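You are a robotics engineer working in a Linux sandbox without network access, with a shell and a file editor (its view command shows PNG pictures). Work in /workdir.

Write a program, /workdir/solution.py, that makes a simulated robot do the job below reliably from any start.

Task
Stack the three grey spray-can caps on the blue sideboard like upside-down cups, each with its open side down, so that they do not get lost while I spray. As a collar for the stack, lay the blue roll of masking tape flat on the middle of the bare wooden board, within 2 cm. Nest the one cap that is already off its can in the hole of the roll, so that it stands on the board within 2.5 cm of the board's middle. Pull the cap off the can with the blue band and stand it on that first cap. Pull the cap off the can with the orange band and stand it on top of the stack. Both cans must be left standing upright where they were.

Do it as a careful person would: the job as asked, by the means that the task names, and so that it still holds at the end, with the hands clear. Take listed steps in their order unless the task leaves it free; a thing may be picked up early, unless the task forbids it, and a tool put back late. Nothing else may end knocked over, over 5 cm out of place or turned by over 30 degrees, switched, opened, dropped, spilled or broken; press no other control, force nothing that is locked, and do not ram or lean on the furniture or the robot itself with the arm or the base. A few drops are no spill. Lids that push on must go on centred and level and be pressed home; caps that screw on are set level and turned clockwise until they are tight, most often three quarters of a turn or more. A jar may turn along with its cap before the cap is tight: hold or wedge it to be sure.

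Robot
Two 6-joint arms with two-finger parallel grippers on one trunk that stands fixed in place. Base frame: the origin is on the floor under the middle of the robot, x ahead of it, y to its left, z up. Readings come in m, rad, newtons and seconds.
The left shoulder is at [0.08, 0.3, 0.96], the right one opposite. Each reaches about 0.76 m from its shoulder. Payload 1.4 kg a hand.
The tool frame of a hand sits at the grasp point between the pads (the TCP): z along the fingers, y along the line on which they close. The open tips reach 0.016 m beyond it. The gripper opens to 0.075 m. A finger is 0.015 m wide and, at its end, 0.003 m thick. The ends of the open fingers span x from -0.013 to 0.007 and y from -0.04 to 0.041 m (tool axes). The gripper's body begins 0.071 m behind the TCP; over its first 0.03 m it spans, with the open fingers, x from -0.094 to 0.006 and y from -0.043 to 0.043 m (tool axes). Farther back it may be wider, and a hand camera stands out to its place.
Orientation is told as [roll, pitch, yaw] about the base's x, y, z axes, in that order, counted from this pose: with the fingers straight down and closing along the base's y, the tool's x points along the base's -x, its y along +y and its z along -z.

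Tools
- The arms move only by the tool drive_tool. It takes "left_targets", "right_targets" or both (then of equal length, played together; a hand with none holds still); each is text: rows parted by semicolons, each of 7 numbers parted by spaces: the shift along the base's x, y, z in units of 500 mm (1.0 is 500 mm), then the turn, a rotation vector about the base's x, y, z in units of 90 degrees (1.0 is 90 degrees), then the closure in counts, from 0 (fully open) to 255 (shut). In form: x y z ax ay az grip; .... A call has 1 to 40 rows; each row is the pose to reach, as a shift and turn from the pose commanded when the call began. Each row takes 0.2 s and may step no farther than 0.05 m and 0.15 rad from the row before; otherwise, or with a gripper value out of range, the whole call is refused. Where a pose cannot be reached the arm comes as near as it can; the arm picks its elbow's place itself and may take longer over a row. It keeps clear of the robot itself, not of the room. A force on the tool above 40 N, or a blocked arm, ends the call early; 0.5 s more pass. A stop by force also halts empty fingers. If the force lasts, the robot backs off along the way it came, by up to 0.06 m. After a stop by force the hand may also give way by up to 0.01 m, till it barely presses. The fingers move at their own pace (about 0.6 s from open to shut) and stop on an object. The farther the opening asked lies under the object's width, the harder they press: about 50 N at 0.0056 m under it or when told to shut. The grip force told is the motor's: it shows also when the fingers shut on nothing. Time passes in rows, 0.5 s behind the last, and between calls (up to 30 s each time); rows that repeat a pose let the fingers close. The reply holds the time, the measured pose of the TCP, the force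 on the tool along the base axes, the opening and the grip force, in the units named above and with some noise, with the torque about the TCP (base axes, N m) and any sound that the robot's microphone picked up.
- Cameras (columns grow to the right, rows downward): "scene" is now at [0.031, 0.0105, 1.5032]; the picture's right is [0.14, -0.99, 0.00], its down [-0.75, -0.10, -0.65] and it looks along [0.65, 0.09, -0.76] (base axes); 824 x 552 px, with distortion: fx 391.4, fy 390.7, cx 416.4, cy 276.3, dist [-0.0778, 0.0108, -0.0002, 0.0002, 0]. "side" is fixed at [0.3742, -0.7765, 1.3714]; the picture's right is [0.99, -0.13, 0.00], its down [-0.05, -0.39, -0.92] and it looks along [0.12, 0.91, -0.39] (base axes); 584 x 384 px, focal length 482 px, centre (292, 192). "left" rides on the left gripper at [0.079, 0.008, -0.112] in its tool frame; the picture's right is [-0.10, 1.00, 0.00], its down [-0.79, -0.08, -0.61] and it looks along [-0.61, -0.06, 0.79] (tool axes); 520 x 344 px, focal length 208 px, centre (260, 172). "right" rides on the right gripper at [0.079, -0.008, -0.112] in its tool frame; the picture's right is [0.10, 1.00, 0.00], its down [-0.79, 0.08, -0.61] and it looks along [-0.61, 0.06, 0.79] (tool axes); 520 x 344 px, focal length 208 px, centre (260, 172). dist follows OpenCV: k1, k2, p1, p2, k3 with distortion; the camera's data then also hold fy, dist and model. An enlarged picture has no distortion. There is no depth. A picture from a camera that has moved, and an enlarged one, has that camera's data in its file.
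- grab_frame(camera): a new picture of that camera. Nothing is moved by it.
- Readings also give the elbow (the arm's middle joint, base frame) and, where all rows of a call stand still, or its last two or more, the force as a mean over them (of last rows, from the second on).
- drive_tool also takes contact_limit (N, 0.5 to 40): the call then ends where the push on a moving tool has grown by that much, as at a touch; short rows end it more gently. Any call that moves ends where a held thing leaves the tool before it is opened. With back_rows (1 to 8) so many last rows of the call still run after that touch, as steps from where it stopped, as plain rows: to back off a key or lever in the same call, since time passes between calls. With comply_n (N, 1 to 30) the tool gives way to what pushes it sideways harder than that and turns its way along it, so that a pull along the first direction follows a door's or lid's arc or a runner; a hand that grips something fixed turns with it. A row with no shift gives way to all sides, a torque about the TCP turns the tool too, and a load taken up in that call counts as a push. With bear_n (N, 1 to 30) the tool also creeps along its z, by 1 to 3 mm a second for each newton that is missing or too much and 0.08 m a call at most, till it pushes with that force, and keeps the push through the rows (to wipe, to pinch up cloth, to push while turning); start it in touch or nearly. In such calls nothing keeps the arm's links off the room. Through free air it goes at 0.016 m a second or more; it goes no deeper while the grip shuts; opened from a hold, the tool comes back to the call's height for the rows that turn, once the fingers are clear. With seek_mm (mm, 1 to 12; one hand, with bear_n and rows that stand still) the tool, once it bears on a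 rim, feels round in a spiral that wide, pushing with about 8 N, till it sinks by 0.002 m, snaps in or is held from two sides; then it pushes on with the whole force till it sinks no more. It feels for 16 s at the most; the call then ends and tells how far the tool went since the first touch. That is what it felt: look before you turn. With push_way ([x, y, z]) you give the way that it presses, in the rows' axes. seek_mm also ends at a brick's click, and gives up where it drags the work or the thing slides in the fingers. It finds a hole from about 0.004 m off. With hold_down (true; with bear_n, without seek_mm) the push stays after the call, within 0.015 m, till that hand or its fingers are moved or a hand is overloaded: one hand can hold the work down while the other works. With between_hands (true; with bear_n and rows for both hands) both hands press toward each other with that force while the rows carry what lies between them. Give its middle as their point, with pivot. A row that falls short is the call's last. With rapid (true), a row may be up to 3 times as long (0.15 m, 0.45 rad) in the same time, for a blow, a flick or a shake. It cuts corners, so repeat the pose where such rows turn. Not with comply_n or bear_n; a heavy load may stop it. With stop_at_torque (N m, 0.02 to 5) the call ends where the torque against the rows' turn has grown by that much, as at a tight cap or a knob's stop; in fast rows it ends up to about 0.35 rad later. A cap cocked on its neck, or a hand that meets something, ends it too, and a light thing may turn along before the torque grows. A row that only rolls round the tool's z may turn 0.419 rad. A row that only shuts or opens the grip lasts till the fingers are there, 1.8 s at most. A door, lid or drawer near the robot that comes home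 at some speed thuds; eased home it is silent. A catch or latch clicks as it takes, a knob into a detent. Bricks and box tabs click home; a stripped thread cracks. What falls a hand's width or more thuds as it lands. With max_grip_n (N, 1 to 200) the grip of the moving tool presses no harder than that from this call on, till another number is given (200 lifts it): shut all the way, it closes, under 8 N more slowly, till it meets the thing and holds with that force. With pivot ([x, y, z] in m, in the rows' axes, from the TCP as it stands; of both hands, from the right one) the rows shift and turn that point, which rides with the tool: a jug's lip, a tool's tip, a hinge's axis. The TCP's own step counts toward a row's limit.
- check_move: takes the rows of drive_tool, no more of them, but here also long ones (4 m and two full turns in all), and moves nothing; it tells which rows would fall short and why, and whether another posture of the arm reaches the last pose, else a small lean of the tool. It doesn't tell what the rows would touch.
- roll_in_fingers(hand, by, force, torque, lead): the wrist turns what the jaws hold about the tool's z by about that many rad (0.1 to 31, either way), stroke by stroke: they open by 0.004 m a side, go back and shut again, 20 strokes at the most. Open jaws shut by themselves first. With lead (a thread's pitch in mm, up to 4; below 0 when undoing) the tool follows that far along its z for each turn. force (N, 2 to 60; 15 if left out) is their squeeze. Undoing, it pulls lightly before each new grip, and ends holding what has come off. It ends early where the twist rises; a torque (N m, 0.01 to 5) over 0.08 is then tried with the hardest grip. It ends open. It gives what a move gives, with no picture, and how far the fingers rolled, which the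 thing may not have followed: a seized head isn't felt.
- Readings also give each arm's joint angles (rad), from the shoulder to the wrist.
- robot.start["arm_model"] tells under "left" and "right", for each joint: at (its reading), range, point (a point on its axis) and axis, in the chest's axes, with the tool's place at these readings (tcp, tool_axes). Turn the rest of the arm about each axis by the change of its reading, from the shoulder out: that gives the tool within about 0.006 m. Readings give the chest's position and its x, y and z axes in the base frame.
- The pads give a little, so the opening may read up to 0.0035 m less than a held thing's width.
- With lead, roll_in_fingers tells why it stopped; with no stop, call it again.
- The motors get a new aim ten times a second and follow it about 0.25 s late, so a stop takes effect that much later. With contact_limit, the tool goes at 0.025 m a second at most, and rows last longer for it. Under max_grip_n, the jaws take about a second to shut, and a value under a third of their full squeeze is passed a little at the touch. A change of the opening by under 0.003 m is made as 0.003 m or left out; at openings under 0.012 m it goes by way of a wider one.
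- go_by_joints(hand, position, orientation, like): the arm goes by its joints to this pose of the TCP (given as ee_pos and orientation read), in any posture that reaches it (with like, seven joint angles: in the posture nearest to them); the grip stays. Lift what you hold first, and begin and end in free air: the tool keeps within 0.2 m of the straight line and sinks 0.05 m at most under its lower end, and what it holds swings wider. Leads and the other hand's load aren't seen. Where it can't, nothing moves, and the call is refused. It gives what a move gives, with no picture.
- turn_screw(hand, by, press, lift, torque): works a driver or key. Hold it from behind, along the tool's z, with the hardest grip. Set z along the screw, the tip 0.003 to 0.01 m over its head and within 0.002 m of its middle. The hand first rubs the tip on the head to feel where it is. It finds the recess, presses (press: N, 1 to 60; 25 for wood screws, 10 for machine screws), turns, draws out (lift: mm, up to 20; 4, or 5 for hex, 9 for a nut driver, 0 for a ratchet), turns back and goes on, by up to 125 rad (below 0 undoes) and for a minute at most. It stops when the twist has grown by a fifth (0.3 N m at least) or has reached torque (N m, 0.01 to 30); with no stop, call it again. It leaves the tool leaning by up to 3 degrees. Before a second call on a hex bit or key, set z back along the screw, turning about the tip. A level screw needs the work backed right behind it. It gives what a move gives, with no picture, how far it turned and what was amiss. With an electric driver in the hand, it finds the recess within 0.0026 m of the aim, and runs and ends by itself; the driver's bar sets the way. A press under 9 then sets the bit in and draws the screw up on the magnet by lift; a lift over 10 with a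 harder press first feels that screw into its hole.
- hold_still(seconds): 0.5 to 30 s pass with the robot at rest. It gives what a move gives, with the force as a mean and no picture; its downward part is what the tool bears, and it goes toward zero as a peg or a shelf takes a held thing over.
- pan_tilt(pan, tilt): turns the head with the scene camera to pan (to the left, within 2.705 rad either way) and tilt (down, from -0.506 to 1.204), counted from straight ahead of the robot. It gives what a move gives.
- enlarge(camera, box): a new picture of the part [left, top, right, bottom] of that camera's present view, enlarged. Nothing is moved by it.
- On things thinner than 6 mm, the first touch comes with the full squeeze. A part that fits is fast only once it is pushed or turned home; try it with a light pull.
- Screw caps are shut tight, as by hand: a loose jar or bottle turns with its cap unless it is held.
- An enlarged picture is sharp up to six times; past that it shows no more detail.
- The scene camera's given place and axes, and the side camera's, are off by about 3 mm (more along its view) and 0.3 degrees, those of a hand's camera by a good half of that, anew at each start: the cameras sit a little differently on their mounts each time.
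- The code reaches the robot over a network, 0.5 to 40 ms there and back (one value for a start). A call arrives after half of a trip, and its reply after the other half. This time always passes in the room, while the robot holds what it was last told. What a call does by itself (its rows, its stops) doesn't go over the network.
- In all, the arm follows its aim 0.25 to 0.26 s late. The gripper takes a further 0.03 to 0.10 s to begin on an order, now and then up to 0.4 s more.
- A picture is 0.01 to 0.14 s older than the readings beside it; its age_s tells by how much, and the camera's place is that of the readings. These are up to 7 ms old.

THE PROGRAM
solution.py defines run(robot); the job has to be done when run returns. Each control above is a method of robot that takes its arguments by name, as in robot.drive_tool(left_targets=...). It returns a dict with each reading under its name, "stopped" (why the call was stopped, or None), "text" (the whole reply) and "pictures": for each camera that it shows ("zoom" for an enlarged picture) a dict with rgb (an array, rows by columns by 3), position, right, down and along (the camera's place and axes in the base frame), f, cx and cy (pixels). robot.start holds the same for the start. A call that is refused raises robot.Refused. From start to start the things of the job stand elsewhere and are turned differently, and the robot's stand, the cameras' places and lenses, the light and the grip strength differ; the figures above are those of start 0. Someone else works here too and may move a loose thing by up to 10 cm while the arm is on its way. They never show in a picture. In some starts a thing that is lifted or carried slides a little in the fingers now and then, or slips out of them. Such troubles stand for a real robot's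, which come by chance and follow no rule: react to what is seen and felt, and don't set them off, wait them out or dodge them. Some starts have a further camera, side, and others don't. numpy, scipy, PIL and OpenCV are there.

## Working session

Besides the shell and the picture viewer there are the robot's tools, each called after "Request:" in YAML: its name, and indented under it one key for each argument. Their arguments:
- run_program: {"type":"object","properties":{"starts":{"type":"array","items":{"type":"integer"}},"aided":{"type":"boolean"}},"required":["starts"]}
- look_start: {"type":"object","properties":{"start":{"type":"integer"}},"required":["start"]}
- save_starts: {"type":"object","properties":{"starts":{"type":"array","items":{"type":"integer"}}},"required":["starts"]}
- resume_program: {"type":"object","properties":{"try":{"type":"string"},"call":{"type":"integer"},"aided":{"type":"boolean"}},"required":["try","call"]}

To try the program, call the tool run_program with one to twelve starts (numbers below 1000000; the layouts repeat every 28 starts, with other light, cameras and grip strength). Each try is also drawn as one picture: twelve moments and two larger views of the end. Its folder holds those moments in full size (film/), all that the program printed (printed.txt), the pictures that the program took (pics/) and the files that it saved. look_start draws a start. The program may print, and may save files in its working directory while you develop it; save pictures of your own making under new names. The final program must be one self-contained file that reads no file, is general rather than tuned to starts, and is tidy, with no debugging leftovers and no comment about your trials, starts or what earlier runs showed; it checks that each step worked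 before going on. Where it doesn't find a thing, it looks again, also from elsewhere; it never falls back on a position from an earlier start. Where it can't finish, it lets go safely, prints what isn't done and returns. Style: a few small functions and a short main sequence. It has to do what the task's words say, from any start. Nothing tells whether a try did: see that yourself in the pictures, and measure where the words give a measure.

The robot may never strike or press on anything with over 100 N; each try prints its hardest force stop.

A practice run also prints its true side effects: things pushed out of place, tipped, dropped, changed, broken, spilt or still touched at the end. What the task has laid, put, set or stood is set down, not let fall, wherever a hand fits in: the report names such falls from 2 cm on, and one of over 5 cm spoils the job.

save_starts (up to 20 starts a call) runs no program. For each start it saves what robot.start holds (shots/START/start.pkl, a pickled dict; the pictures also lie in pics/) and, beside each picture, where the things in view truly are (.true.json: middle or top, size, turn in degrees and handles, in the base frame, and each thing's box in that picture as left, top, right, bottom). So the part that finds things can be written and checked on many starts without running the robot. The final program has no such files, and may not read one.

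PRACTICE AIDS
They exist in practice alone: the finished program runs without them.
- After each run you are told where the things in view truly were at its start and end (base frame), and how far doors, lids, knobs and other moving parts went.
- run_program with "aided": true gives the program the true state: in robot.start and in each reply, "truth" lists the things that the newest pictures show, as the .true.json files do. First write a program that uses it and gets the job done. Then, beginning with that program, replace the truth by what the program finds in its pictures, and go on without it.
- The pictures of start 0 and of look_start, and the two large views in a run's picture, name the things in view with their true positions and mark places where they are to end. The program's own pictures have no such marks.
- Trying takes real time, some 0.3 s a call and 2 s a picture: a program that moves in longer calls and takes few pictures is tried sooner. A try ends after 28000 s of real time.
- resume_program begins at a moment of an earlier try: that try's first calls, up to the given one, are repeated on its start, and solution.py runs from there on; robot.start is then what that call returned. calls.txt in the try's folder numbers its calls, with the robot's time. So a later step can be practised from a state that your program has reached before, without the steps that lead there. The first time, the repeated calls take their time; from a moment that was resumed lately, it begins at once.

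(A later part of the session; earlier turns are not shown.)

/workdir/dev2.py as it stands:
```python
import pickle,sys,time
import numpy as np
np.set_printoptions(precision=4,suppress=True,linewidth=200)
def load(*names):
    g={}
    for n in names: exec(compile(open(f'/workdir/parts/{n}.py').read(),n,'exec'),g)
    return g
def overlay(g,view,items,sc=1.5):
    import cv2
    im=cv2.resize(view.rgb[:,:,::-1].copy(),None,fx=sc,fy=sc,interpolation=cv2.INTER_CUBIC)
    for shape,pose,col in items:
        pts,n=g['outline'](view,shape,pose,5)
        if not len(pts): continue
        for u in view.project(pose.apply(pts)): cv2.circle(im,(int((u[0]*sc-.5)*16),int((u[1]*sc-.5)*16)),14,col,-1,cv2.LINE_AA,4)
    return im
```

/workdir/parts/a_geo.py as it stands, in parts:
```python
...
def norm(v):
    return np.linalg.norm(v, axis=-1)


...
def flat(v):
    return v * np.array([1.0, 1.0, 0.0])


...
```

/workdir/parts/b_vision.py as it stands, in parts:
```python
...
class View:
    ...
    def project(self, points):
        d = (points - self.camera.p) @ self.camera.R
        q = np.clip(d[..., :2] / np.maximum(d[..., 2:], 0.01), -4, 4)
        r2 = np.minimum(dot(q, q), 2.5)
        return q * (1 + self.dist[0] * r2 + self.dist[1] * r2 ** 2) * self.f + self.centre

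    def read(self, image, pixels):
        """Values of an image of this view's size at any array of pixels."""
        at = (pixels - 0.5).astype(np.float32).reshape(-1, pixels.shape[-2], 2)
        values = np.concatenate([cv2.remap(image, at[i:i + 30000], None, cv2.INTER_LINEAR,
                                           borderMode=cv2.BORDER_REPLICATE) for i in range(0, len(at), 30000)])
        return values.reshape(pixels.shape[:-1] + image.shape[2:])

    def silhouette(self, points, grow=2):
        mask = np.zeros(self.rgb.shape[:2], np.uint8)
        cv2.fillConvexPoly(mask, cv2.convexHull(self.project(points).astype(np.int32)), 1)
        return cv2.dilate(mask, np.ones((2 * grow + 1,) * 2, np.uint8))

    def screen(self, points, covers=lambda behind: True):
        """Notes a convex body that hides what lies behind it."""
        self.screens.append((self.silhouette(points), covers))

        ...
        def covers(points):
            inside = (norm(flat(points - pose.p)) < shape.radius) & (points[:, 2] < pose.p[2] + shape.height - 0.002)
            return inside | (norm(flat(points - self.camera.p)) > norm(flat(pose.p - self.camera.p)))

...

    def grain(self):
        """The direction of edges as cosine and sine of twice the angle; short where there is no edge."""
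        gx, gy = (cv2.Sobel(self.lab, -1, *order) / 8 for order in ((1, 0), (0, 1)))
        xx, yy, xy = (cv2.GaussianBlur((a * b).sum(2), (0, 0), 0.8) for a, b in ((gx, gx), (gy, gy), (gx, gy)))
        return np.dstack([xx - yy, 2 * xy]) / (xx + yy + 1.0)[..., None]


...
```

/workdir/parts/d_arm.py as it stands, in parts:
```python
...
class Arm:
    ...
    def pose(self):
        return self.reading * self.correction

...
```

```bash
cd /workdir; cat parts/c_survey.py
```

```text
# ---------------------------------------------------------------- finding the things

# Colours as log(red / green) and log(blue / green) beyond those of the sideboard's top, and their spread.
COLOURS = {"top": (0, 0, 0.07), "grey": (0.18, -0.05, 0.06), "wood": (0.34, -0.36, 0.1),
           "blue": (-0.17, 0.45, 0.2), "orange": (0.75, -0.9, 0.3)}
ALONG_TOP = [[1, 0, 0], [0, 1, 0]]
SLIDING = [0.01, 0.01, 0.001, 1e-6, 1e-6, 1e-6]
FREE = [0.02, 0.02, 0.02, 0.06, 0.06, 0.06]


def colour_maps(view):
    log = np.log(cv2.GaussianBlur(view.rgb.astype(np.float32), (0, 0), 0.7) + 4)
    tone = np.dstack([log[..., 0] - log[..., 1], log[..., 2] - log[..., 1], log[..., 1]])
    middle = lattice(ALONG_TOP, [0.12, 0.3], [0.01, 0.01]) + [0.55, 0, TABLE]
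    tone -= np.median(view.read(tone, view.project(middle)), 0)
    maps = {name: np.exp(-0.5 * (norm(tone[..., :2] - np.float32([a, b])) / spread) ** 2)
            for name, (a, b, spread) in COLOURS.items()}
    maps["grey"] *= tone[..., 2] > -0.55
    maps["vivid"] = np.float32(abs(tone[..., 0] - COLOURS["grey"][0]) > 0.45)
    return maps


def front(radius, heights):
    """Points on the side of a round thing that faces the robot."""
    return np.vstack([ring(radius, z, 12)[4:9] for z in heights])


def rectangle(half, height):
    share = np.linspace(-1, 1, 5)
    return np.array([[*(half * corner), height] for s in share for corner in ((s, 1), (s, -1), (1, s), (-1, s))])


def probes_for(name):
    """Where a thing shows a colour, and where it does not: (points, colour, shown)."""
    if name == "board":
        return [(rectangle(BOARD_HALF - 0.008, BOARD_H), "wood", True),
                (rectangle(BOARD_HALF + 0.025, BOARD_H), "wood", False)]
    if name == "tape":
        return [(ring(0.049, TAPE_H, 16), "blue", True), (ring(0.025, TAPE_H, 8), "blue", False),
                (ring(0.08, TAPE_H, 12), "blue", False)]
    if name == "cap":
        return [(np.vstack([ring(0.024, CAP_H, 8), front(CAP_R, [0.012, 0.03])]), "grey", True),
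                (ring(0.065, CAP_H / 2, 12), "grey", False)]
    return [(front(CAP_R, [CAN_RIM - 0.006]), name, True), (front(CAP_R, [CAN_RIM + 0.012]), name, False),
            (front(0.028, [0.01, 0.05, 0.09]), "top", False), (front(0.05, [0]), "top", True)]


class World:
    """What the head camera has shown of the things on the sideboard."""

    def __init__(self, robot):
        self.robot = robot
        self.board = self.tape = self.front = None
        self.cans, self.capped, self.stack, self.loose, self.clutter = {}, {}, [], [], []
        self.errands, self.gaze = {}, 0

    def glance(self):
        """A new picture of the whole top."""
        pan, tilt = [(0, 0.9), (0.25, 0.8), (-0.25, 1.0)][self.gaze % 3]
        self.robot.pan_tilt(pan=pan, tilt=tilt)
        self.view = View(self.robot.grab_frame(camera="scene"))
        self.maps = colour_maps(self.view)
        self.unexplained = (self.maps["top"] < 0.1).astype(np.uint8)

    def close_up(self, shape, pose):
        pixels = self.view.project(pose.apply(shape.hull))
        width = min(max(1.5 * np.ptp(pixels[:, 0]), 2.2 * np.ptp(pixels[:, 1]), 190), self.view.size[0])
        half = np.array([width / 2, width / 3])
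        middle = np.clip((pixels.min(0) + pixels.max(0)) / 2, half, self.view.size - half)
        return View(self.robot.enlarge(camera="scene", box=[int(v) for v in np.r_[middle - half, middle + half]]))

    def ground(self, places):
        """The given places, set on the sideboard or on the board."""
        places = flat(places) + TABLE * UP
        if self.board is not None:
            on_board = (abs((places - self.board.p) @ self.board.R)[..., :2] < BOARD_HALF).all(-1)
            places = places + on_board[..., None] * BOARD_H * UP
        return places

    def candidates(self, name, count=4):
        """The poses at which the picture's colours suit a thing best."""
        step, yaws = (0.01, np.arange(0, np.pi, 0.13)) if name == "board" else (0.005, [0])
        places = lattice(ALONG_TOP, [0.26, 0.55], [step, step]) + [0.55, 0, TABLE]
        places = places if name == "board" else self.ground(places)
        score = np.ones((len(places), len(yaws)))
        for i, yaw in enumerate(yaws):
            for points, colour, shown in probes_for(name):
                pixels = self.view.project(places[:, None] + points @ turn(yaw * UP).T)
                share = self.view.read(self.maps[colour], pixels).mean(1)
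                score[:, i] *= share if shown else 1 - share
        for _ in range(count):
            i, j = np.unravel_index(score.argmax(), score.shape)
            if score[i, j] < 0.12:
                return
            score[norm(places - places[i]) < 0.04] = 0
            yield Pose(places[i], turn(yaws[j] * UP))

    def bodies(self):
        known = [(TAPE, self.tape)] if self.tape else []
        known += [(CAN if self.capped[name] else BARE_CAN, can) for name, can in self.cans.items()]
        return known + [(CAP, cap) for cap in self.stack + self.loose]

    def screen(self, view, shape, pose):
        """Leaves out of a view what other things hide of a thing."""
        for other, place in self.bodies():
            if shape is BOARD or norm(flat(place.p - pose.p)) > 0.025 or (other is TAPE) != (shape is TAPE):
                view.screen_by(other, place)

    def measure(self, shape, guess, doubt=SLIDING, view=None):
        """Fits a thing of known height in an enlarged picture."""
        view = view or self.close_up(shape, guess)
        view.screens = []
        self.screen(view, shape, guess)
        pose, match = fit(view, shape, guess, doubt, lattice(ALONG_TOP, [0.015, 0.015], [0.001, 0.001]))
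        ray = pose.p + shape.middle - view.camera.p
        return pose + ray * (guess.p[2] - pose.p[2]) / ray[2], match

    def erase(self, shape, pose):
        """Takes the colours of a thing that is accounted for out of the search."""
        rest = 1 - self.view.silhouette(pose.apply(shape.hull))
        for colour in ("grey", "blue", "orange"):
            self.maps[colour] *= rest
        self.unexplained &= rest

    def find(self, name, shape, doubt=SLIDING):
        for guess in self.candidates(name):
            pose, match = self.measure(shape, guess, doubt)
            if match > 0.55:
                return pose
        raise Trouble(f"the {name} was not found")

    def find_can(self, name):
        self.cans.pop(name, None)
        for guess in self.candidates(name):
            view = self.close_up(CAN, guess)
            can, match = self.measure(CAN_BODY, guess, view=view)
            if match > 0.5:
                cap, match = self.measure(CAP, can + CAN_RIM * UP, view=view)
                self.capped[name] = match > 0.6
                self.cans[name] = cap + -CAN_RIM * UP if self.capped[name] else can
                return self.erase(CAN if self.capped[name] else BARE_CAN, can)
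        raise Trouble(f"the can with the {name} band was not found")

    def find_stack(self):
        """The caps that stand in the roll, from the lowest up."""
        self.stack = []
        view = self.close_up(CAN, self.tape)
        for level in (2, 1, 0):
            top, match = self.measure(CAP, self.tape + level * CAP_H * UP, view=view)
            if match > 0.62 and norm(flat(top.p - self.tape.p)) < 0.02:
                self.stack = [top + below * CAP_H * UP for below in range(-level, 1)]
                break
        for cap in self.stack:
            self.erase(CAP, cap)

    def find_loose(self):
        self.loose = []
        for _ in range(3 - len(self.stack) - sum(self.capped.values())):
            self.loose.append(self.find("cap", CAP))
            self.erase(CAP, self.loose[-1])

    def find_clutter(self):
        """Posts for whatever else is there: coloured things as high as the picture allows, plain patches flat."""
        self.front = min(thing.p[0] for thing in [self.tape, *self.loose, *self.cans.values()])
        places = lattice(ALONG_TOP, [0.24, 0.54], [0.03, 0.03]) + [0.54, 0, TABLE]
        places = places[(places[:, 0] > self.front - 0.03) & (places[:, 0] < self.board.p[0])]
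        column = np.arange(0.005, 0.17, 0.015)[:, None] * UP
        solid = cv2.morphologyEx(self.unexplained, cv2.MORPH_OPEN, np.ones((5, 5), np.uint8))
        pixels = self.view.project(places[:, None] + column)
        filled = np.cumprod(self.view.read(solid, pixels), 1)
        vivid = (filled * self.view.read(self.maps["vivid"], pixels)).max(1) > 0.5
        heights = np.where(vivid, 0.015 * filled.sum(1), 0.02 * filled[:, 0])
        self.clutter = [(*place[:2], 0.02, TABLE + height) for place, height in zip(places, heights) if height > 0]

    def survey(self):
        self.glance()
        self.board = None
        self.board = self.find("board", BOARD, [0.01, 0.01, 0.001, 1e-6, 1e-6, 0.15])
        self.tape = self.find("tape", TAPE)
        self.erase(TAPE, self.tape)
        for name in ("orange", "blue"):
            self.find_can(name)
        self.find_stack()
        self.find_loose()
        self.erase(BOARD, self.board)
        if not self.clutter:
            self.find_clutter()

    def posts(self, without=()):
        """All things as upright cylinders (x, y, radius, top), but for those that stand at the given poses."""
        posts = [(*pose.p[:2], shape.radius, pose.p[2] + shape.height) for shape, pose in self.bodies()
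                 if not any(norm(pose.p - other.p) < 1e-6 for other in without)]
        tiles = self.board.apply(lattice(ALONG_TOP, [0.06, 0.03], [0.06, 0.03]))
        return np.array(posts + [(*tile[:2], 0.042, TABLE + BOARD_H) for tile in tiles] + self.clutter)
```

```bash
cd /workdir; cat parts/d_arm.py parts/e_plan.py
```

```text
# ---------------------------------------------------------------- the arms

UPPER_ARM, FOREARM = 0.264, 0.2522
FINGER_BALLS = 16


def shoulder_axis(side):
    return np.array([0.06, 0.3 * side, 0.96])


def hand_balls(side, opening):
    """Balls (x, y, z, radius) in tool axes that cover the camera, the wrist and, last, the fingers."""
    balls = [(0.086, 0.009 * side, -0.122, 0.016), (-0.1, 0, -0.165, 0.04)]
    balls += [(x, 0.1 * x * side, -0.127, 0.008) for x in (0.008, 0.032, 0.056)]
    balls += [(-0.044, 0, z, 0.032) for z in (-0.115, -0.145, -0.175, -0.205)]
    balls += [(x, y, -0.085, 0.02) for x in (-0.012, -0.044, -0.076) for y in (-0.03, 0, 0.03)]
    finger = [(-0.006, 0.012, -0.059, 0.016), (-0.035, 0.012, -0.059, 0.016), (-0.068, 0.012, -0.059, 0.016),
              (-0.003, 0.008, -0.032, 0.012), (-0.028, 0.008, -0.032, 0.012),
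              (-0.001, 0.003, -0.01, 0.009), (-0.017, 0.003, -0.01, 0.009), (-0.002, 0, 0.008, 0.009)]
    return np.array(balls + [(x, way * (opening / 2 + y), z, r) for way in (-1, 1) for x, y, z, r in finger])


def arm_posture(side, tool):
    """Centres and radii of balls along the links, and how much reach and joint range is left (m)."""
    x, y, z = (tool.R[..., i] for i in range(3))
    cross = tool.p - 0.0445 * x - 0.1655 * z
    out = unit(flat(cross - shoulder_axis(side)))
    across = np.cross(UP, out)
    link = unit(z - dot(z, across) * across)
    shoulder, wrist = shoulder_axis(side) + 0.02 * out, cross - 0.0746 * link
    span = norm(wrist - shoulder)[..., None]

    def lean(v):
        return np.arctan2(dot(v, out), v[..., 2:])

    def corner(a, b, opposite):
        return np.arccos(np.clip((a ** 2 + b ** 2 - opposite ** 2) / (2 * a * b), -1, 1))

    raise_ = lean(wrist - shoulder) - corner(span, UPPER_ARM, FOREARM)
    bend = np.pi + 0.24 - corner(UPPER_ARM, FOREARM, span)
    pitch = lean(link) % (2 * np.pi) - raise_ - bend
    roll = np.arctan2(dot(np.cross(across, link), y), dot(np.cross(across, link), x))
    angles = [1.536 + raise_, 3.054 - bend, 1.536 - abs(pitch), 1.53 - abs(np.arcsin(dot(z, across))), 2.06 - abs(roll)]
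    slack = np.minimum(UPPER_ARM + FOREARM - span, 0.1 * np.minimum.reduce(angles))[..., 0]
    upper, fore = (np.sin(a) * out + np.cos(a) * UP for a in (raise_, raise_ + bend))
    centres = [shoulder + upper * d for d in (0.14, 0.2, UPPER_ARM)] + [wrist - fore * d for d in np.arange(7) * 0.04]
    return np.stack(centres, -2), np.array([0.045, 0.045, 0.05, 0.038, 0.034, 0.035, 0.036, 0.038, 0.04, 0.042]), slack


def gap_to_posts(centres, radii, posts):
    centres, posts = centres.astype(np.float32)[..., None], posts.astype(np.float32).T
    aside = np.hypot(centres[..., 0, :] - posts[0], centres[..., 1, :] - posts[1]) - posts[2]
    above = centres[..., 2, :] - posts[3]
    gap = np.hypot(np.maximum(aside, 0), np.maximum(above, 0)) + np.minimum(np.maximum(aside, above), 0)
    return (gap.min(-1) - radii).min(-1)


def gap_to_balls(centres, radii, others, other_radii):
    squares = dot(centres, centres) + dot(others, others).T - 2 * centres @ others.T
    return ((np.sqrt(np.maximum(squares, 0)) - other_radii).min(-1) - radii).min(-1)


class Arm:
    """One arm. Its true pose is its reading, corrected by what its camera has last shown."""

    def __init__(self, robot, world, name):
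        self.robot, self.world, self.name, self.side = robot, world, name, 1 if name == "left" else -1
        self.other = None
        self.note(robot.start)
        self.command, self.correction = self.reading, Pose([0, 0, 0])
        self.width, self.mount = OPEN, np.zeros(3)
        self.held = self.held_at = self.way = None

    def note(self, reply):
        R = Rotation.from_euler("xyz", reply[self.name + "_orientation"]).as_matrix() @ np.diag([-1.0, 1, -1])
        self.reading = Pose(reply[self.name + "_ee_pos"], R)
        self.opening, self.force = reply[self.name + "_opening"], np.array(reply[self.name + "_ft_force"])

    @property
    def pose(self):
        return self.reading * self.correction

    def balls(self, tool):
        """Balls that cover the arm at the given tool poses, and the reach that is left there."""
        centres, radii, slack = arm_posture(self.side, tool * self.correction.inverse())
        hand = hand_balls(self.side, self.width if self.held is None else self.opening)
        return np.concatenate([centres, tool.apply(hand[:, :3])], -2), np.r_[radii, hand[:, 3]], slack

    def rows_to(self, commands, step):
        rows = [self.command]
        for command in commands:
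            way = max(norm(command.p - rows[-1].p), norm(rotvec(command.R @ rows[-1].R.T)) / 4)
            count = max(int(np.ceil(way / step)), 1)
            rows += list(rows[-1].toward(command, np.arange(1, count + 1) / count))
        return rows[1:]

    def row_text(self, row):
        numbers = np.r_[(row.p - self.command.p) / 0.5, rotvec(row.R @ self.command.R.T) / (np.pi / 2)]
        return " ".join(f"{v:.5f}" for v in numbers) + f" {round(255 * (1 - self.width / OPEN))}"

    def follow(self, poses, step=0.03):
        """Moves the tool through the given true poses, keeping the lead that bears its load."""
        lead = self.pose.inverse() * self.command if self.held else self.correction.inverse()
        drive({self: self.rows_to([pose * lead for pose in poses], step)})

    def shift(self, by, twist=np.zeros(3), step=0.012):
        drive({self: self.rows_to([Pose(self.command.p + by, turn(twist) @ self.command.R)], step)})

    def miss(self, pose):
        """The shift and the turn that are still wanting to a pose."""
        return pose.p - self.pose.p, rotvec(pose.R @ self.pose.R.T)

    def settle(self, pose, tolerance=0.001):
        """Goes to a pose and leads the command on until the soft joints have followed."""
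        gain = 1
        for _ in range(12):
            before, (miss, twist) = self.pose, self.miss(pose)
            if norm(miss) < tolerance and norm(twist) < 8 * tolerance:
                return
            if norm(self.command.p - self.reading.p) > (0.065 if self.held else 0.035):
                raise Trouble(f"the {self.name} arm is held up")
            self.shift(miss + (gain - 1) * np.clip(miss, -0.003, 0.003), twist)
            gain = 2 if norm(self.pose.p - before.p) < 0.3 * norm(miss) else 1

    def touch_down(self, pose):
        """Sinks toward a pose, and past it if need be, until what the hand holds stands by itself."""
        stalled, start, rest = 0, self.pose.p[2], None
        for _ in range(45):
            before, (miss, twist) = self.pose.p[2], self.miss(pose)
            self.shift(0.5 * flat(miss) - 0.003 * UP, 0.5 * twist)
            stalled = stalled + 1 if before - self.pose.p[2] < 0.001 else 0
            if not (stalled and rest):
                rest = self.command if self.command.p[2] < self.reading.p[2] else None
            near = -miss[2] < (0.005 if start - before > 0.003 else 0.001)
            if rest and stalled >= (2 if near else 6):
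                return drive({self: self.rows_to([rest], 0.012)})
        raise Trouble(f"the {self.name} hand found nothing to stand its load on")

    def grip(self, width, force=200):
        self.width = width
        drive({self: [self.command]}, max_grip_n=force)

    def calibrate(self):
        """Finds how the camera sits on its mount from where it shows the open fingers."""
        view = View(self.robot.grab_frame(camera=self.name), self.reading.inverse())
        seen, match = fit(view, FINGERS, Pose([0, 0, 0]), [0.003] * 3 + [1e-6] * 3,
                          lattice(np.eye(3), [0.005] * 3, [0.001] * 3))
        if match > 0.7:
            self.mount = -seen.p

    def view(self):
        view = View(self.robot.grab_frame(camera=self.name), self.pose * Pose(self.mount) * self.reading.inverse())
        tool, half = self.pose, self.opening / 2
        view.screen(tool.apply(np.array([(x, y, z) for x in (-0.094, 0.01) for y in (-0.05, 0.05) for z in (-0.06, -0.1)])))
        for way in (-1, 1):
            finger = [(0.01, 0, 0.017), (-0.01, 0, 0.017), (0.01, 0.005, 0.017), (0.011, 0, -0.07),
                      (-0.06, 0, -0.06), (0.011, 0.028, -0.07), (0.011, 0.028, -0.05), (-0.06, 0.028, -0.06)]
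            view.screen(tool.apply((np.array(finger) + [0, half, 0]) * [1, way, 1]),
                        lambda points, way=way: way * (points - tool.p) @ tool.R[:, 1] > half + 0.002)
        return view

    def spot(self, view, shape, guess, span):
        ray = unit(guess.p + shape.middle - view.camera.p)
        across = unit(np.cross(ray, view.camera.R[:, 1]))
        grain = 0.009 * norm(guess.p + shape.middle - view.camera.p)
        shifts = lattice([across, np.cross(ray, across), ray], [span, span, 0.8 * span], [grain, grain, 4 * grain])
        return fit(view, shape, guess, FREE, shifts)

    def sight(self, shape, pose, span=0.012):
        """Corrects the arm's pose by a thing that stands at a known place; returns how far the tool was off."""
        view = self.view()
        self.world.screen(view, shape, pose)
        if self.held:
            view.screen((self.pose * self.held_at).apply(self.held.hull))
        seen, match = self.spot(view, shape, pose, span)
        if match < 0.55:
            raise Trouble(f"the {self.name} hand does not see the thing where it was")
        before = self.pose
        true = Pose(pose.p, swing(seen.R[:, 2], pose.R[:, 2])) * Pose(-seen.p) * before
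        self.correction = self.reading.inverse() * true
        return norm(true.p - before.p)

    def check_hold(self, span=0.012):
        """Measures how the held thing lies in the fingers."""
        shape = self.held
        if shape is CAP:
            across, squeeze = self.held_at.R[1], min(self.opening + 0.0004 - 2 * CAP_R, 0) / (2 * CAP_R)
            shape = Shape(CAP.hull + squeeze * dot(CAP.hull, across) * across)
        seen, match = self.spot(self.view(), shape, self.pose * self.held_at, span)
        if match < 0.55:
            raise Trouble(f"the {self.name} hand does not see what it holds")
        seen = self.pose.inverse() * seen
        if shape.height > 2 * CAP_H:
            seen = seen + (self.held_at.p @ self.held_at.R[:, 2] - seen.p @ seen.R[:, 2]) * seen.R[:, 2]
        self.held_at = seen


def drive(moves, **options):
    """Plays rows of commanded poses for one arm or both."""
    arm = next(iter(moves))
    count = max(map(len, moves.values()))
    for first in range(0, count, 40):
        rows = {one: (rows + rows[-1:] * count)[first:min(first + 40, count)] for one, rows in moves.items()}
        reply = arm.robot.drive_tool(**{one.name + "_targets": "; ".join(map(one.row_text, rows[one])) for one in rows},
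                                     **options)
        for one in (arm, arm.other):
            one.note(reply)
        for one in rows:
            one.command = one.reading if reply["stopped"] else rows[one][-1]
        if reply["stopped"]:
            raise Trouble(reply["stopped"])


# ---------------------------------------------------------------- planning

def level_pose(numbers):
    """Tool poses from rows of x, y, z, yaw and tilt."""
    return Pose(numbers[..., :3], tool_axes(numbers[..., 3], numbers[..., 4]))


def level_numbers(pose):
    ahead = np.cross(pose.R[:, 1], UP)
    return np.r_[pose.p, np.arctan2(ahead[1], ahead[0]), np.arctan2(pose.R[:, 2] @ ahead, -pose.R[2, 2])]


def heading(arm, place):
    return np.arctan2(*(place - shoulder_axis(arm.side))[1::-1])


def backed(pose, back, up):
    """The tool pose, drawn back level along its fingers and lifted."""
    return pose + (up * UP - back * np.cross(pose.R[..., 1], UP))


def crowding(gap):
    """The cost of passing something this closely."""
    return 30 * np.maximum(0.03 - gap, 0) + 200 * np.maximum(0.012 - gap, 0) + 1000 * np.maximum(-gap, 0)


def straining(slack):
    return 15 * np.maximum(0.04 - slack, 0) + 100 * np.maximum(0.02 - slack, 0) + 2000 * np.maximum(0.009 - slack, 0)


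def pose_cost(arm, tool, posts, other=None, own=None):
    """How bad tool poses are for reach and room; own are posts that only the fingers may touch."""
    centres, radii, slack = arm.balls(tool)
    body, body_radii = centres[..., :-FINGER_BALLS, :], radii[:-FINGER_BALLS]
    gaps = [gap_to_posts(centres, radii, posts), (body[..., 2] - body_radii).min(-1) - TABLE + 0.01]
    if other is not None:
        gaps.append(gap_to_balls(centres, radii, *other))
    if own is not None:
        gaps.append(gap_to_posts(body, body_radii, own) + 0.012)
    return sum(map(crowding, gaps)) + straining(slack)


class Site:
    """A place at which a hand takes or leaves a thing, with the cost of each tilt and its best yaw."""

    def __init__(self, arm, grip, foot, posts, own=None, other=None, lean=0.0):
        self.arm, self.grip, self.foot = arm, grip, foot
        turns = np.radians(np.arange(-60, 61, 5))
        yaws = heading(arm, foot) + turns
        tool = grip.pose(foot, yaws, grip.tilts[:, None])
        cost = np.maximum.reduce([pose_cost(arm, backed(tool, *stage), posts, other, own)
                                  for stage in [(0, 0), *grip.stages]]) + 0.4 * abs(turns - lean)
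        self.costs, self.yaws = cost.min(1), yaws[cost.argmin(1)]

    def pose(self, choice):
        return self.grip.pose(self.foot, self.yaws[choice], self.grip.tilts[choice])


def agree_on(*sites):
    """The cost and the tool poses of the one tilt that suits all sites best."""
    grip = sites[0].grip
    costs = sum(site.costs for site in sites) + 0.5 * abs(grip.tilts - grip.best_tilt)
    return costs.min(), [site.pose(costs.argmin()) for site in sites]


class Grip:
    """How a thing is held: the TCP's height over its foot and its offset from its axis, and the way in."""

    def __init__(self, height, tilts, best_tilt, stages, aside=0.0, width=OPEN, force=20, holds=(0.05, 0.07), back=0.0):
        self.height, self.aside, self.back, self.stages = height, aside, back, stages
        self.tilts, self.best_tilt = np.radians(np.arange(tilts[0], tilts[1] + 1, 2)), np.radians(best_tilt)
        self.width, self.force, self.holds = width, force, holds

    def pose(self, foot, yaw, tilt):
        R = tool_axes(yaw, tilt)
        return backed(Pose(foot + self.aside * R[..., 1], R), self.back, self.height)


def route(arm, goal, low=False):
    """Tool poses that lead to the goal round all things and the other arm; low keeps height and tilt."""
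    ends = np.array([level_numbers(arm.pose), level_numbers(goal)])
    posts, other = arm.world.posts(), arm.other.balls(arm.other.pose)[:2]
    shares = np.linspace(0, 1, 7)[1:, None]

    def cost_of(vias):
        stops = np.concatenate([np.broadcast_to(ends[0], vias[:, :1].shape), vias,
                                np.broadcast_to(ends[1], vias[:, :1].shape)], 1)
        legs = np.diff(stops, axis=1)
        tool = level_pose(stops[:, :-1, None] + shares * legs[:, :, None])
        cost = pose_cost(arm, tool, posts, other) + (0 if low else crowding(tool.p[..., 2] - TABLE - 0.02))
        if arm.held:
            load = (tool * arm.held_at).apply(lathe([(arm.held.radius - 0.01, 0.01)])[::9])
            cost += crowding(gap_to_posts(load, 0.012, posts))
            cost += 0 if low else crowding(load[..., 2].min(-1) - TABLE - 0.01)
        return (norm(legs * [1, 1, 1, 0.15, 0.15]) * (1 + 10 * cost.mean(2))).sum(1)

    random = np.random.default_rng(0)
    spread = np.array([0.08, 0.08, 0, 0.25, 0] if low else [0.08, 0.08, 0.08, 0.25, 0.15])
    best = ends[0] + np.array([[0.25], [0.75]]) * (ends[1] - ends[0])
    for scale in (1, 1, 0.6, 0.4, 0.25, 0.15):
        vias = best + scale * spread * random.normal(size=(60, 2, 5)) * (random.random((60, 2, 1)) < 0.8)
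        vias[0] = best
        best = vias[cost_of(vias).argmin()]
    stops = np.vstack([ends[0], best, ends[1]])
    numbers = [np.linspace(a, b, int(norm((b - a) * [1, 1, 1, 0.25, 0.25]) / 0.024) + 2)[1:]
               for a, b in zip(stops, stops[1:])]
    return list(level_pose(np.vstack(numbers)[:-1])) + [goal]
```

```bash
cd /workdir; cat parts/f_job.py harness.py stub_main.py
```

```text
# ---------------------------------------------------------------- handling things

TAPE_GRIPS = [Grip(0.023, (30, 70), 45, [(0.01, 0.05), (0, 0.026)], way * 0.047, 0.042, 30, (0.012, 0.03))
              for way in (1, -1)]
LOOSE_GRIP = Grip(0.045, (46, 76), 56, [(0.045, 0.035), (0.03, 0.012)], force=15, back=0.003)
PULL_GRIP = Grip(0.033, (44, 84), 56, [(0.06, 0.015), (0.04, 0.003)], force=200)
HOVER = Grip(0.12, (40, 60), 50, [], back=0.05)
CAN_GRIP = Grip(0.097, (76, 88), 80, [(0.06, 0.02), (0.04, 0.005)], force=200)


def park_pose(arm):
    place = np.array([0.3, 0.42 * arm.side, 1.08])
    return Pose(place, tool_axes(heading(arm, place), 1.05))


def unfold(arms):
    """Lifts both hands from between the things and takes them out of the head camera's way."""
    drive({arm: arm.rows_to([Pose([*arm.pose.p[:2], 1.07], tool_axes(0, 0.6)), park_pose(arm)], 0.025) for arm in arms})
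    for arm in arms:
        arm.calibrate()


def park(arm):
    if norm(arm.pose.p - park_pose(arm).p) > 0.05:
        arm.follow(route(arm, park_pose(arm)))


def take_bearings(arm):
    """Learns how far the hand truly is from its reading by a close look at the roll."""
    _, (tool,) = agree_on(Site(arm, HOVER, arm.world.tape.p, arm.world.posts()))
    arm.follow(route(arm, tool))
    arm.sight(TAPE, arm.world.tape, 0.04)
    park(arm)


def approach(arm, goal, shape, thing):
    """Goes to a pose near a thing, and stops short of it to see where the thing truly is."""
    far = [pose for pose in route(arm, goal) if norm(pose.p - goal.p) > 0.05]
    if far:
        arm.follow(far)
    if arm.held:
        arm.check_hold()
    arm.sight(shape, thing, 0.04)
    arm.follow(route(arm, goal))


def take(arm, shape, thing, grip, tool):
    """Steers the fingers round a thing by the hand's camera and shuts them."""
    arm.width = grip.width
    approach(arm, backed(tool, *grip.stages[0]), shape, thing)
    arm.way = grip
    arm.sight(shape, thing)
    for stage in [*grip.stages[1:], (0, 0)]:
        for _ in range(3):
            arm.settle(backed(tool, *stage), 0.0015)
            if arm.sight(shape, thing) < 0.002:
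                break
    arm.grip(0, grip.force)
    if not grip.holds[0] < arm.opening < grip.holds[1]:
        raise Trouble("the fingers did not shut on the thing")
    arm.held, arm.held_at = shape, arm.pose.inverse() * thing
    arm.check_hold()


def lift(arm, height):
    arm.settle(arm.pose + height * UP, 0.004)
    arm.check_hold()


def tool_for(arm, foot, tool):
    """The pose near the given one in which the held thing stands upright with its foot at a place."""
    R = swing(tool.R @ arm.held_at.R[:, 2], UP) @ tool.R
    return Pose(foot - R @ arm.held_at.p, R)


def let_go(arm):
    """Opens the fingers and draws them back the way they came."""
    grip, arm.held, arm.way = arm.way, None, None
    arm.grip(grip.width)
    raised = arm.reading + 0.008 * UP
    drive({arm: arm.rows_to([raised, backed(raised, *grip.stages[0])], 0.008)})


def set_down(arm, foot, tool):
    arm.settle(tool_for(arm, foot + 0.01 * UP, tool), 0.002)
    arm.touch_down(tool_for(arm, foot, tool))


def free_spots(world, posts, radius):
    """Places on the open middle of the sideboard, where both hands can work."""
    spots = lattice(ALONG_TOP, [0.04, 0.2], [0.04, 0.04]) + [max(world.front, 0.4) + 0.04, 0, TABLE]
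    gaps = gap_to_posts(spots[:, None], radius, posts)
    return spots[gaps >= min(0.03, gaps.max())]


def put_aside(arm):
    """Stands the held cap or roll on a free spot from which either hand can take it."""
    world, grip, tilt = arm.world, arm.way, level_numbers(tool_for(arm, UP, arm.pose))[4]
    posts, choice = world.posts(), abs(grip.tilts - tilt).argmin()
    sites = [(Site(arm, grip, spot, posts), Site(arm.other, LOOSE_GRIP, spot, posts))
             for spot in free_spots(world, posts, arm.held.radius)]
    site, _ = min(sites, key=lambda pair: pair[0].costs[choice] + pair[1].costs.min() - pair[0].foot[0])
    arm.follow(route(arm, tool_for(arm, site.foot + 0.035 * UP, site.pose(choice))), 0.02)
    arm.check_hold()
    set_down(arm, site.foot, site.pose(choice))
    if arm.held is CAP:
        world.loose.append(Pose(site.foot))
    let_go(arm)


# ---------------------------------------------------------------- the roll and the stack

def lay_tape(arms, world):
    tape, goal = world.tape, world.board.p + BOARD_H * UP
    posts = world.posts(without=[tape])
    plans = [(*agree_on(Site(arm, grip, tape.p, posts), Site(arm, grip, goal, posts[posts[:, 3] > goal[2]])), arm, grip)
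             for arm in arms for grip in TAPE_GRIPS]
    _, (pick, put), arm, grip = min(plans, key=lambda plan: plan[0])
    take(arm, TAPE, tape, grip, pick)
    world.tape = None
    lift(arm, 0.035)
    approach(arm, tool_for(arm, goal + 0.025 * UP, put), BOARD, world.board)
    arm.check_hold()
    arm.sight(BOARD, world.board)
    set_down(arm, goal, put)
    world.tape = Pose(goal)
    let_go(arm)


def stack_site(arm, grip):
    world = arm.world
    foot = world.stack[-1].p + CAP_H * UP if world.stack else world.tape.p
    return Site(arm, grip, foot, world.posts(without=world.stack + world.loose + [world.tape]))


def stack_cap(arm, put):
    """Stands the held cap in the roll or on the top cap."""
    world = arm.world
    base, under = (CAP, world.stack[-1]) if world.stack else (TAPE, world.tape)
    rim = under.p + base.height * UP
    foot = rim if world.stack else under.p
    approach(arm, backed(tool_for(arm, rim, put), 0.03, 0.025), base, under)
    arm.check_hold()
    arm.sight(base, under)
    for gap in [0.014] if world.stack else [0.014, 0.006]:
        for _ in range(4):
            arm.settle(tool_for(arm, rim + gap * UP, put), 0.0012)
            arm.check_hold()
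            arm.sight(base, under)
            if norm(arm.miss(tool_for(arm, rim + gap * UP, put))[0]) < 0.002:
                break
    arm.touch_down(tool_for(arm, foot, put))
    world.stack.append(Pose(foot))
    let_go(arm)


def stack_loose_cap(arms, world):
    cap, grip = world.loose[0], LOOSE_GRIP
    posts = world.posts(without=[cap])
    plans = [(*agree_on(Site(arm, grip, cap.p, posts), stack_site(arm, grip)), arm) for arm in arms]
    _, (pick, put), arm = min(plans, key=lambda plan: plan[0])
    take(arm, CAP, cap, grip, pick)
    world.loose.remove(cap)
    lift(arm, 0.035)
    stack_cap(arm, put)


# ---------------------------------------------------------------- the cans

def standing_can(foot):
    return np.array([[*foot[:2], CAP_R, foot[2] + CAN.height]])


def plan_pull(holder, puller, can):
    """A work spot, the holder's poses at the can's place and there, and the puller's on the cap and on the stack."""
    posts = holder.world.posts(without=[can])
    home = Site(holder, CAN_GRIP, can.p, posts, standing_can(can.p))
    stack = stack_site(puller, PULL_GRIP)
    direct = stack.costs.min() < stack_site(holder, LOOSE_GRIP).costs.min() + 1
    plans = []
    for spot in free_spots(holder.world, posts, CAP_R):
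        work = Site(holder, CAN_GRIP, spot, posts, standing_can(spot), lean=-0.5 * holder.side)
        cost, (pick, hold) = agree_on(home, work)
        cap = Site(puller, PULL_GRIP, spot + CAN_RIM * UP, posts, other=holder.balls(hold)[:2])
        more, (pull, put) = agree_on(cap, stack if direct else cap)
        plans.append((cost + more + 2 * norm(spot - can.p), spot, pick, hold, pull, put if direct else None))
    return min(plans, key=lambda plan: plan[0])[1:]


def carry_can(arm, name, foot, tool):
    """Carries the held can low over the top and stands it at a place, still in the fingers."""
    del arm.world.cans[name]
    try:
        lift(arm, 0.022)
        arm.follow(route(arm, tool_for(arm, foot + 0.028 * UP, tool), low=True), 0.015)
        arm.check_hold()
        set_down(arm, foot, tool)
    finally:
        arm.world.cans[name] = Pose(flat((arm.pose * arm.held_at).p) + TABLE * UP)


def pull_apart(holder, puller):
    """Draws the cap up ever harder while the other hand keeps the can down, both held level."""
    starts, rest = {arm: arm.pose for arm in (holder, puller)}, holder.command
    for _ in range(40):
        moves = {}
        for arm, way in ((holder, -0.003), (puller, 0.005)):
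            miss, twist = arm.miss(starts[arm])
            by = 0.5 * flat(miss) + (way + min(miss[2], 0) * (arm is holder)) * UP
            moves[arm] = [Pose(arm.command.p + by, turn(0.5 * twist) @ arm.command.R)]
        drive(moves)
        if holder.miss(starts[holder])[0][2] - puller.miss(starts[puller])[0][2] > 0.012:
            break
    else:
        raise Trouble("the cap does not come off")
    clear = starts[puller] + max(0.06, puller.pose.p[2] - starts[puller].p[2]) * UP
    drive({holder: holder.rows_to([rest], 0.012), puller: puller.rows_to([clear * puller.correction.inverse()], 0.012)})


def return_can(arm, name):
    home, pick = arm.world.errands[name][:2]
    carry_can(arm, name, home.p, pick)
    del arm.world.errands[name]
    let_go(arm)
    park(arm)


def uncap(arms, world, name):
    can = world.cans[name]
    holder, puller = arms if name == "blue" else arms[::-1]
    spot, pick, hold, pull, put = plan_pull(holder, puller, can)
    take(holder, CAN, can, CAN_GRIP, pick)
    world.errands[name] = [can, pick]
    carry_can(holder, name, spot, hold)
    take(puller, CAP, world.cans[name] + CAN_RIM * UP, PULL_GRIP, pull + (world.cans[name].p - spot))
    pull_apart(holder, puller)
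    world.capped[name], holder.held = False, BARE_CAN
    puller.check_hold()
    puller.follow([backed(puller.pose, 0.08, 0.01)])
    return_can(holder, name)
    if put is None:
        put_aside(puller)
    else:
        stack_cap(puller, put)


# ---------------------------------------------------------------- the job

def next_step(arms, world):
    """The first part of the job that is not done, and what does it."""
    if norm(flat(world.tape.p - world.board.p)) > 0.013 and not world.stack:
        return "the roll does not lie on the middle of the board", lambda: lay_tape(arms, world)
    if world.loose:
        return "a loose cap is not stacked", lambda: stack_loose_cap(arms, world)
    for name in ("blue", "orange"):
        if world.capped[name]:
            return f"the can with the {name} band still has its cap", lambda: uncap(arms, world, name)
    return None, None


def free_hands(arms, world):
    """Puts down whatever the hands still hold and takes them clear."""
    for arm in arms:
        lost = arm.held and arm.opening < arm.way.holds[0]
        on_can = arm.held is CAP and arm.other.held is CAN
        if arm.way and (lost or on_can or not arm.held):
            let_go(arm)
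    for arm, name in zip(arms, ("blue", "orange")):
        if arm.held in (CAN, BARE_CAN):
            if not arm.other.held:
                park(arm.other)
            return_can(arm, name)
    for arm in arms:
        if arm.held:
            put_aside(arm)
        park(arm)


def run(robot):
    world = World(robot)
    arms = left, right = Arm(robot, world, "left"), Arm(robot, world, "right")
    left.other, right.other = right, left
    unfold(arms)
    world.survey()
    for arm in arms:
        take_bearings(arm)
    for _ in range(9):
        try:
            free_hands(arms, world)
            world.survey()
            wanting, step = next_step(arms, world)
            if step is None:
                return print("The caps are stacked.")
            step()
        except Trouble as trouble:
            say("TROUBLE", trouble)
"""dev only: builds the module from parts and logs what it does"""
import glob,pickle,time,numpy as np,cv2,os
from dev2 import overlay
np.set_printoptions(precision=4,suppress=True,linewidth=200)
def build(robot,verbose=True):
    g={}
    for f in sorted(glob.glob('/workdir/parts/*.py')): exec(compile(open(f).read(),f,'exec'),g)
    os.makedirs('fits',exist_ok=True)
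    class R:
        Refused=robot.Refused;start=robot.start;n=0;truth=None;seen=None;known=[];t=0;last=None
        def __getattr__(s,name):
            def call(**k):
                r=getattr(robot,name)(**k);R.n+=1;R.t=r.get('time',R.t);R.last=r
                if r.get('truth'):
                    R.truth=r['truth'];T=things(R)
                    if T!=R.seen:
                        new=[t for t in T if t not in R.known];R.known+=new;R.seen=T
                        if new:say('    T',*new)
                if r.get('stopped'):say('STOP',r['stopped'])
                for l in r['text'].split('\n'):
                    if 'out of reach' in l or 'short' in l: say('SHORT',l[:150])
                    if 'sound' in l or 'heard' in l: say('SOUND',l)
                return r
            return call
    log=open('log.txt','w')
    def say(*a):
        print('#%d %.0fs'%(R.n,R.t),*a,flush=True,file=log)
        if a[0] in('STOP','SOUND','TROUBLE'):print('#%d'%R.n,*a)
    names={id(v):k for k,v in g.items() if isinstance(v,g['Shape'])}
    fit0=g['fit'];cnt=[0]
    def fit(view,shape,guess,doubt,*a):
        pose,q=fit0(view,shape,guess,doubt,*a);cnt[0]+=1
        tilt=np.degrees(np.arccos(min(1,pose.R[:,2]@guess.R[:,2])))
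        say('  fit',names.get(id(shape),'held'),'scene' if view.camera.p[2]>1.3 else 'hand',pose.p.round(4),'d',((pose.p-guess.p)*1e3).round(1),'tilt %.1f q %.2f'%(tilt,q))
        cv2.imwrite('fits/%03d_%03d.jpg'%(R.n,cnt[0]),overlay(g,view,[(shape,guess,(0,0,255)),(shape,pose,(0,255,0))],1.0 if view.size[0]>600 else 1.5))
        return pose,q
    g['fit']=fit
    def wrap(name):
        f=g[name]
        def w(*a,**k):
            say('>',name,*[getattr(x,'name',x) for x in a if isinstance(x,(str,g['Arm']))]);return f(*a,**k)
        g[name]=w
    for n in('take','lay_tape','stack_cap','stack_loose_cap','park','let_go','uncap','pull','set_down','stand_up','recover','carry_can','plan_pull','pull_apart','put_aside','return_can'):
        if n in g: wrap(n)
    A=g['Arm'];s0=A.settle;g0=A.grip
    def settle(self,pose,*a,**k):
        n=R.n;s0(self,pose,*a,**k)
        say('  settle',self.name[0],pose.p.round(3),'yt',np.degrees(g['level_numbers'](pose)[3:]).round(0),'calls',R.n-n,'miss',((self.pose.p-pose.p)*1e3).round(1),'lead',((self.command.p-self.reading.p)*1e3).round(0),'slack %d'%(self.balls(pose)[2]*1e3))
    def grip(self,*a,**k):
        g0(self,*a,**k);say('  grip',self.name[0],a,'->',self.opening,R.last[self.name+'_grasp_force'])
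    t0=A.touch_down
    def touch_down(self,pose,*a,**k):
        n=R.n;t0(self,pose,*a,**k)
        say('  down',self.name[0],'calls',R.n-n,'miss',((self.pose.p-pose.p)*1e3).round(1),'lead',((self.command.p-self.reading.p)*1e3).round(0),'F',self.force)
    A.touch_down=touch_down
    si0=A.sight
    def sight(self,*a,**k):
        r=si0(self,*a,**k)
        if len(a)>2 and a[2]>0.03: say('  corr',self.name[0],(self.correction.p*1e3).round(),np.degrees(g['rotvec'](self.correction.R)).round(1))
        return r
    A.sight=sight
    d0=g['drive'];g['LOG']=[0]
    def drive(moves,**k):
        try: d0(moves,**k)
        finally:
          if g['LOG'][0] or len(moves)>1:
            for a in moves: say('    d',a.name[0],a.pose.p.round(4),'yt',np.degrees(g['level_numbers'](a.pose)[3:]).round(1),'lead',((a.command.p-a.reading.p)*1e3).round(0),np.degrees(g['rotvec'](a.command.R@a.reading.R.T)).round(1),'F',a.force,a.opening)
    g['drive']=drive
    A.settle=settle;A.grip=grip;g['say']=say;g['RR']=R
    W=g['World'];v0=W.survey
    def survey(self):
        v0(self);say('SURVEY board',self.board.p[:2],'tape',self.tape.p,'stack',[c.p for c in self.stack],'loose',[c.p for c in self.loose],{k:(c.p[:2],bool(self.capped[k])) for k,c in self.cans.items()})
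        v=self.view;im=v.rgb[:,:,::-1].copy();im[self.unexplained>0]//=2
        for x,y,r,top in self.clutter:
            a,b=v.project(np.array([[x,y,.8],[x,y,top]])).astype(int);cv2.line(im,tuple(a),tuple(b),(0,255,255),1);cv2.circle(im,tuple(a),2,(0,0,255),-1)
        cv2.imwrite('fits/%03d_survey.jpg'%R.n,im)
        if R.truth: say('TRUTH',things(R))
    W.survey=survey
    return g,R()
def things(R):
    t=R.truth;t=t['things'] if isinstance(t,dict) else t
    return [(x['name'][:6],x['centre'],x['tilt']) for x in t if x['name'] in('masking tape','bare sample board','lid','spray can')]
import sys; sys.path.insert(0,'/workdir')
import harness
def run(robot):
    g,robot=harness.build(robot)
    g['run'](robot)
```

```bash
cd /workdir; ls runs | tail -5; ls runs/017_start0; grep -n -A14 "let_go" runs/017_start0/log.txt | tail -60 | cut -c1-220; ls runs/017_start0/fits | tail -40
```

```text
015_start0
016_start0
017_start0
017_start1
017_start2
calls.txt
film
film.png
fits
log.txt
pics
printed.txt
solution.py
73:#63 78s > let_go right
74-#64 79s     T ('maskin', [0.657, -0.063, 0.83], 0)
75-#64 79s   grip r (0.042,) -> 0.0421 0.0
76-#65 82s > park left
77-#65 82s > park right
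78-#69 90s   fit BOARD scene [ 0.6545 -0.0653  0.7949] d [14.5 -5.3 -5.1] tilt 0.0 q 0.85
79-#70 90s   fit TAPE scene [ 0.6598 -0.0625  0.8149] d [ 4.8 -2.5 -3.1] tilt 0.0 q 0.99
80-#71 90s   fit CAN_BODY scene [ 0.5576 -0.2231  0.7983] d [ 7.6 -3.1 -1.7] tilt 0.0 q 0.89
81-#71 90s   fit CAP scene [ 0.5536 -0.2209  0.9448] d [-2.5  1.6 -2.6] tilt 0.0 q 0.89
82-#72 90s   fit CAN_BODY scene [0.581  0.2564 0.8015] d [11.   6.4  1.5] tilt 0.0 q 0.91
83-#72 90s   fit CAP scene [0.5694 0.2512 0.9438] d [-13.   -5.8  -3.6] tilt 0.0 q 0.90
84-#73 90s   fit CAP scene [ 0.6632 -0.0673  0.9204] d [ 6.2 -5.1  0. ] tilt 0.0 q 0.06
85-#73 90s   fit CAP scene [ 0.6437 -0.0656  0.8691] d [-13.2  -3.4  -0.1] tilt 0.0 q 0.09
86-#73 90s   fit CAP scene [ 0.6569 -0.0622  0.818 ] d [0. 0. 0.] tilt 0.0 q 0.00
87-#74 90s   fit CAP scene [ 0.4437 -0.0303  0.7964] d [-1.3 -0.3 -3.6] tilt 0.0 q 0.99
--
165:#153 152s > let_go right
166-#154 153s     T ('lid', [0.658, -0.061, 0.844], 0)
167-#154 153s   grip r (0.075,) -> 0.0749 0.2
168-#155 156s > park left
169-#155 156s > park right
170-#159 164s   fit BOARD scene [ 0.6545 -0.0653  0.7949] d [14.5 -5.3 -5.1] tilt 0.0 q 0.86
171-#160 164s   fit TAPE scene [ 0.6597 -0.0625  0.815 ] d [ 4.7 -2.5 -3. ] tilt 0.0 q 0.99
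172-#161 164s   fit CAN_BODY scene [ 0.5577 -0.2231  0.7983] d [ 7.7 -3.1 -1.7] tilt 0.0 q 0.89
173-#161 164s   fit CAP scene [ 0.5537 -0.2209  0.9448] d [-2.5  1.6 -2.6] tilt 0.0 q 0.88
174-#162 164s   fit CAN_BODY scene [0.581  0.2564 0.8014] d [11.   6.4  1.4] tilt 0.0 q 0.91
175-#162 164s   fit CAP scene [0.5694 0.2513 0.9437] d [-13.   -5.8  -3.7] tilt 0.0 q 0.89
176-#163 164s   fit CAP scene [ 0.6663 -0.0587  0.9205] d [9.4 3.5 0.1] tilt 0.0 q 0.06
177-#163 164s   fit CAP scene [ 0.6563 -0.0604  0.869 ] d [-0.6  1.8 -0.2] tilt 0.0 q 0.28
178-#163 164s   fit CAP scene [ 0.6569 -0.0622  0.818 ] d [0. 0. 0.] tilt 0.0 q 0.00
179-#164 164s   fit CAP scene [ 0.5294 -0.5386  0.7998] d [-0.6 11.4 -0.2] tilt 0.0 q 0.16
200_115.jpg
203_116.jpg
204_117.jpg
205_118.jpg
205_119.jpg
206_120.jpg
206_121.jpg
207_122.jpg
207_123.jpg
207_124.jpg
208_125.jpg
209_126.jpg
210_127.jpg
211_128.jpg
214_129.jpg
215_130.jpg
216_131.jpg
216_132.jpg
217_133.jpg
217_134.jpg
218_135.jpg
218_136.jpg
218_137.jpg
219_138.jpg
220_139.jpg
221_140.jpg
222_141.jpg
225_142.jpg
226_143.jpg
227_144.jpg
227_145.jpg
228_146.jpg
228_147.jpg
229_148.jpg
229_149.jpg
229_150.jpg
230_151.jpg
231_152.jpg
232_153.jpg
233_154.jpg
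```

```bash
cd /workdir; python3 - <<'EOF'
import re
p='parts/b_vision.py';s=open(p).read()
a=s.index("    def screen(self, points, covers");b=s.index("    def grain(self)")
s=s[:a]+'''    def screen(self, corners, covers=lambda points: True):
        """Notes a convex body that hides what it overlaps in the picture."""
        mask = self.silhouette(corners)
        self.screens.append(lambda points: (self.read(mask, self.project(points)) > 0) & covers(points))

    def screen_by(self, shape, pose):
        """Notes an upright round thing, which hides what lies in it or behind it."""
        def hides(points):
            eye, rays = self.camera.p - pose.p, points - self.camera.p
            enter = np.maximum((shape.height - eye[2]) / np.minimum(rays[:, 2:], -1e-6), 0)
            nearest = np.clip(-dot(flat(rays), eye) / dot(flat(rays), rays), enter, 1)
            return (enter[:, 0] < 1) & (norm(flat(eye + nearest * rays)) < shape.radius + 0.002)

        self.screens.append(hides)

    def shows(self, points):
        pixels = self.project(points)
        seen = ((pixels > 4) & (pixels < self.size - 4)).all(-1)
        for hides in self.screens:
            seen &= ~hides(points)
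        return seen

'''+s[b:]
open(p,'w').write(s)
EOF
cat dev2.py | head -40
```

```text
import pickle,sys,time
import numpy as np
np.set_printoptions(precision=4,suppress=True,linewidth=200)
def load(*names):
    g={}
    for n in names: exec(compile(open(f'/workdir/parts/{n}.py').read(),n,'exec'),g)
    return g
def overlay(g,view,items,sc=1.5):
    import cv2
    im=cv2.resize(view.rgb[:,:,::-1].copy(),None,fx=sc,fy=sc,interpolation=cv2.INTER_CUBIC)
    for shape,pose,col in items:
        pts,n=g['outline'](view,shape,pose,5)
        if not len(pts): continue
        for u in view.project(pose.apply(pts)): cv2.circle(im,(int((u[0]*sc-.5)*16),int((u[1]*sc-.5)*16)),14,col,-1,cv2.LINE_AA,4)
    return im
```

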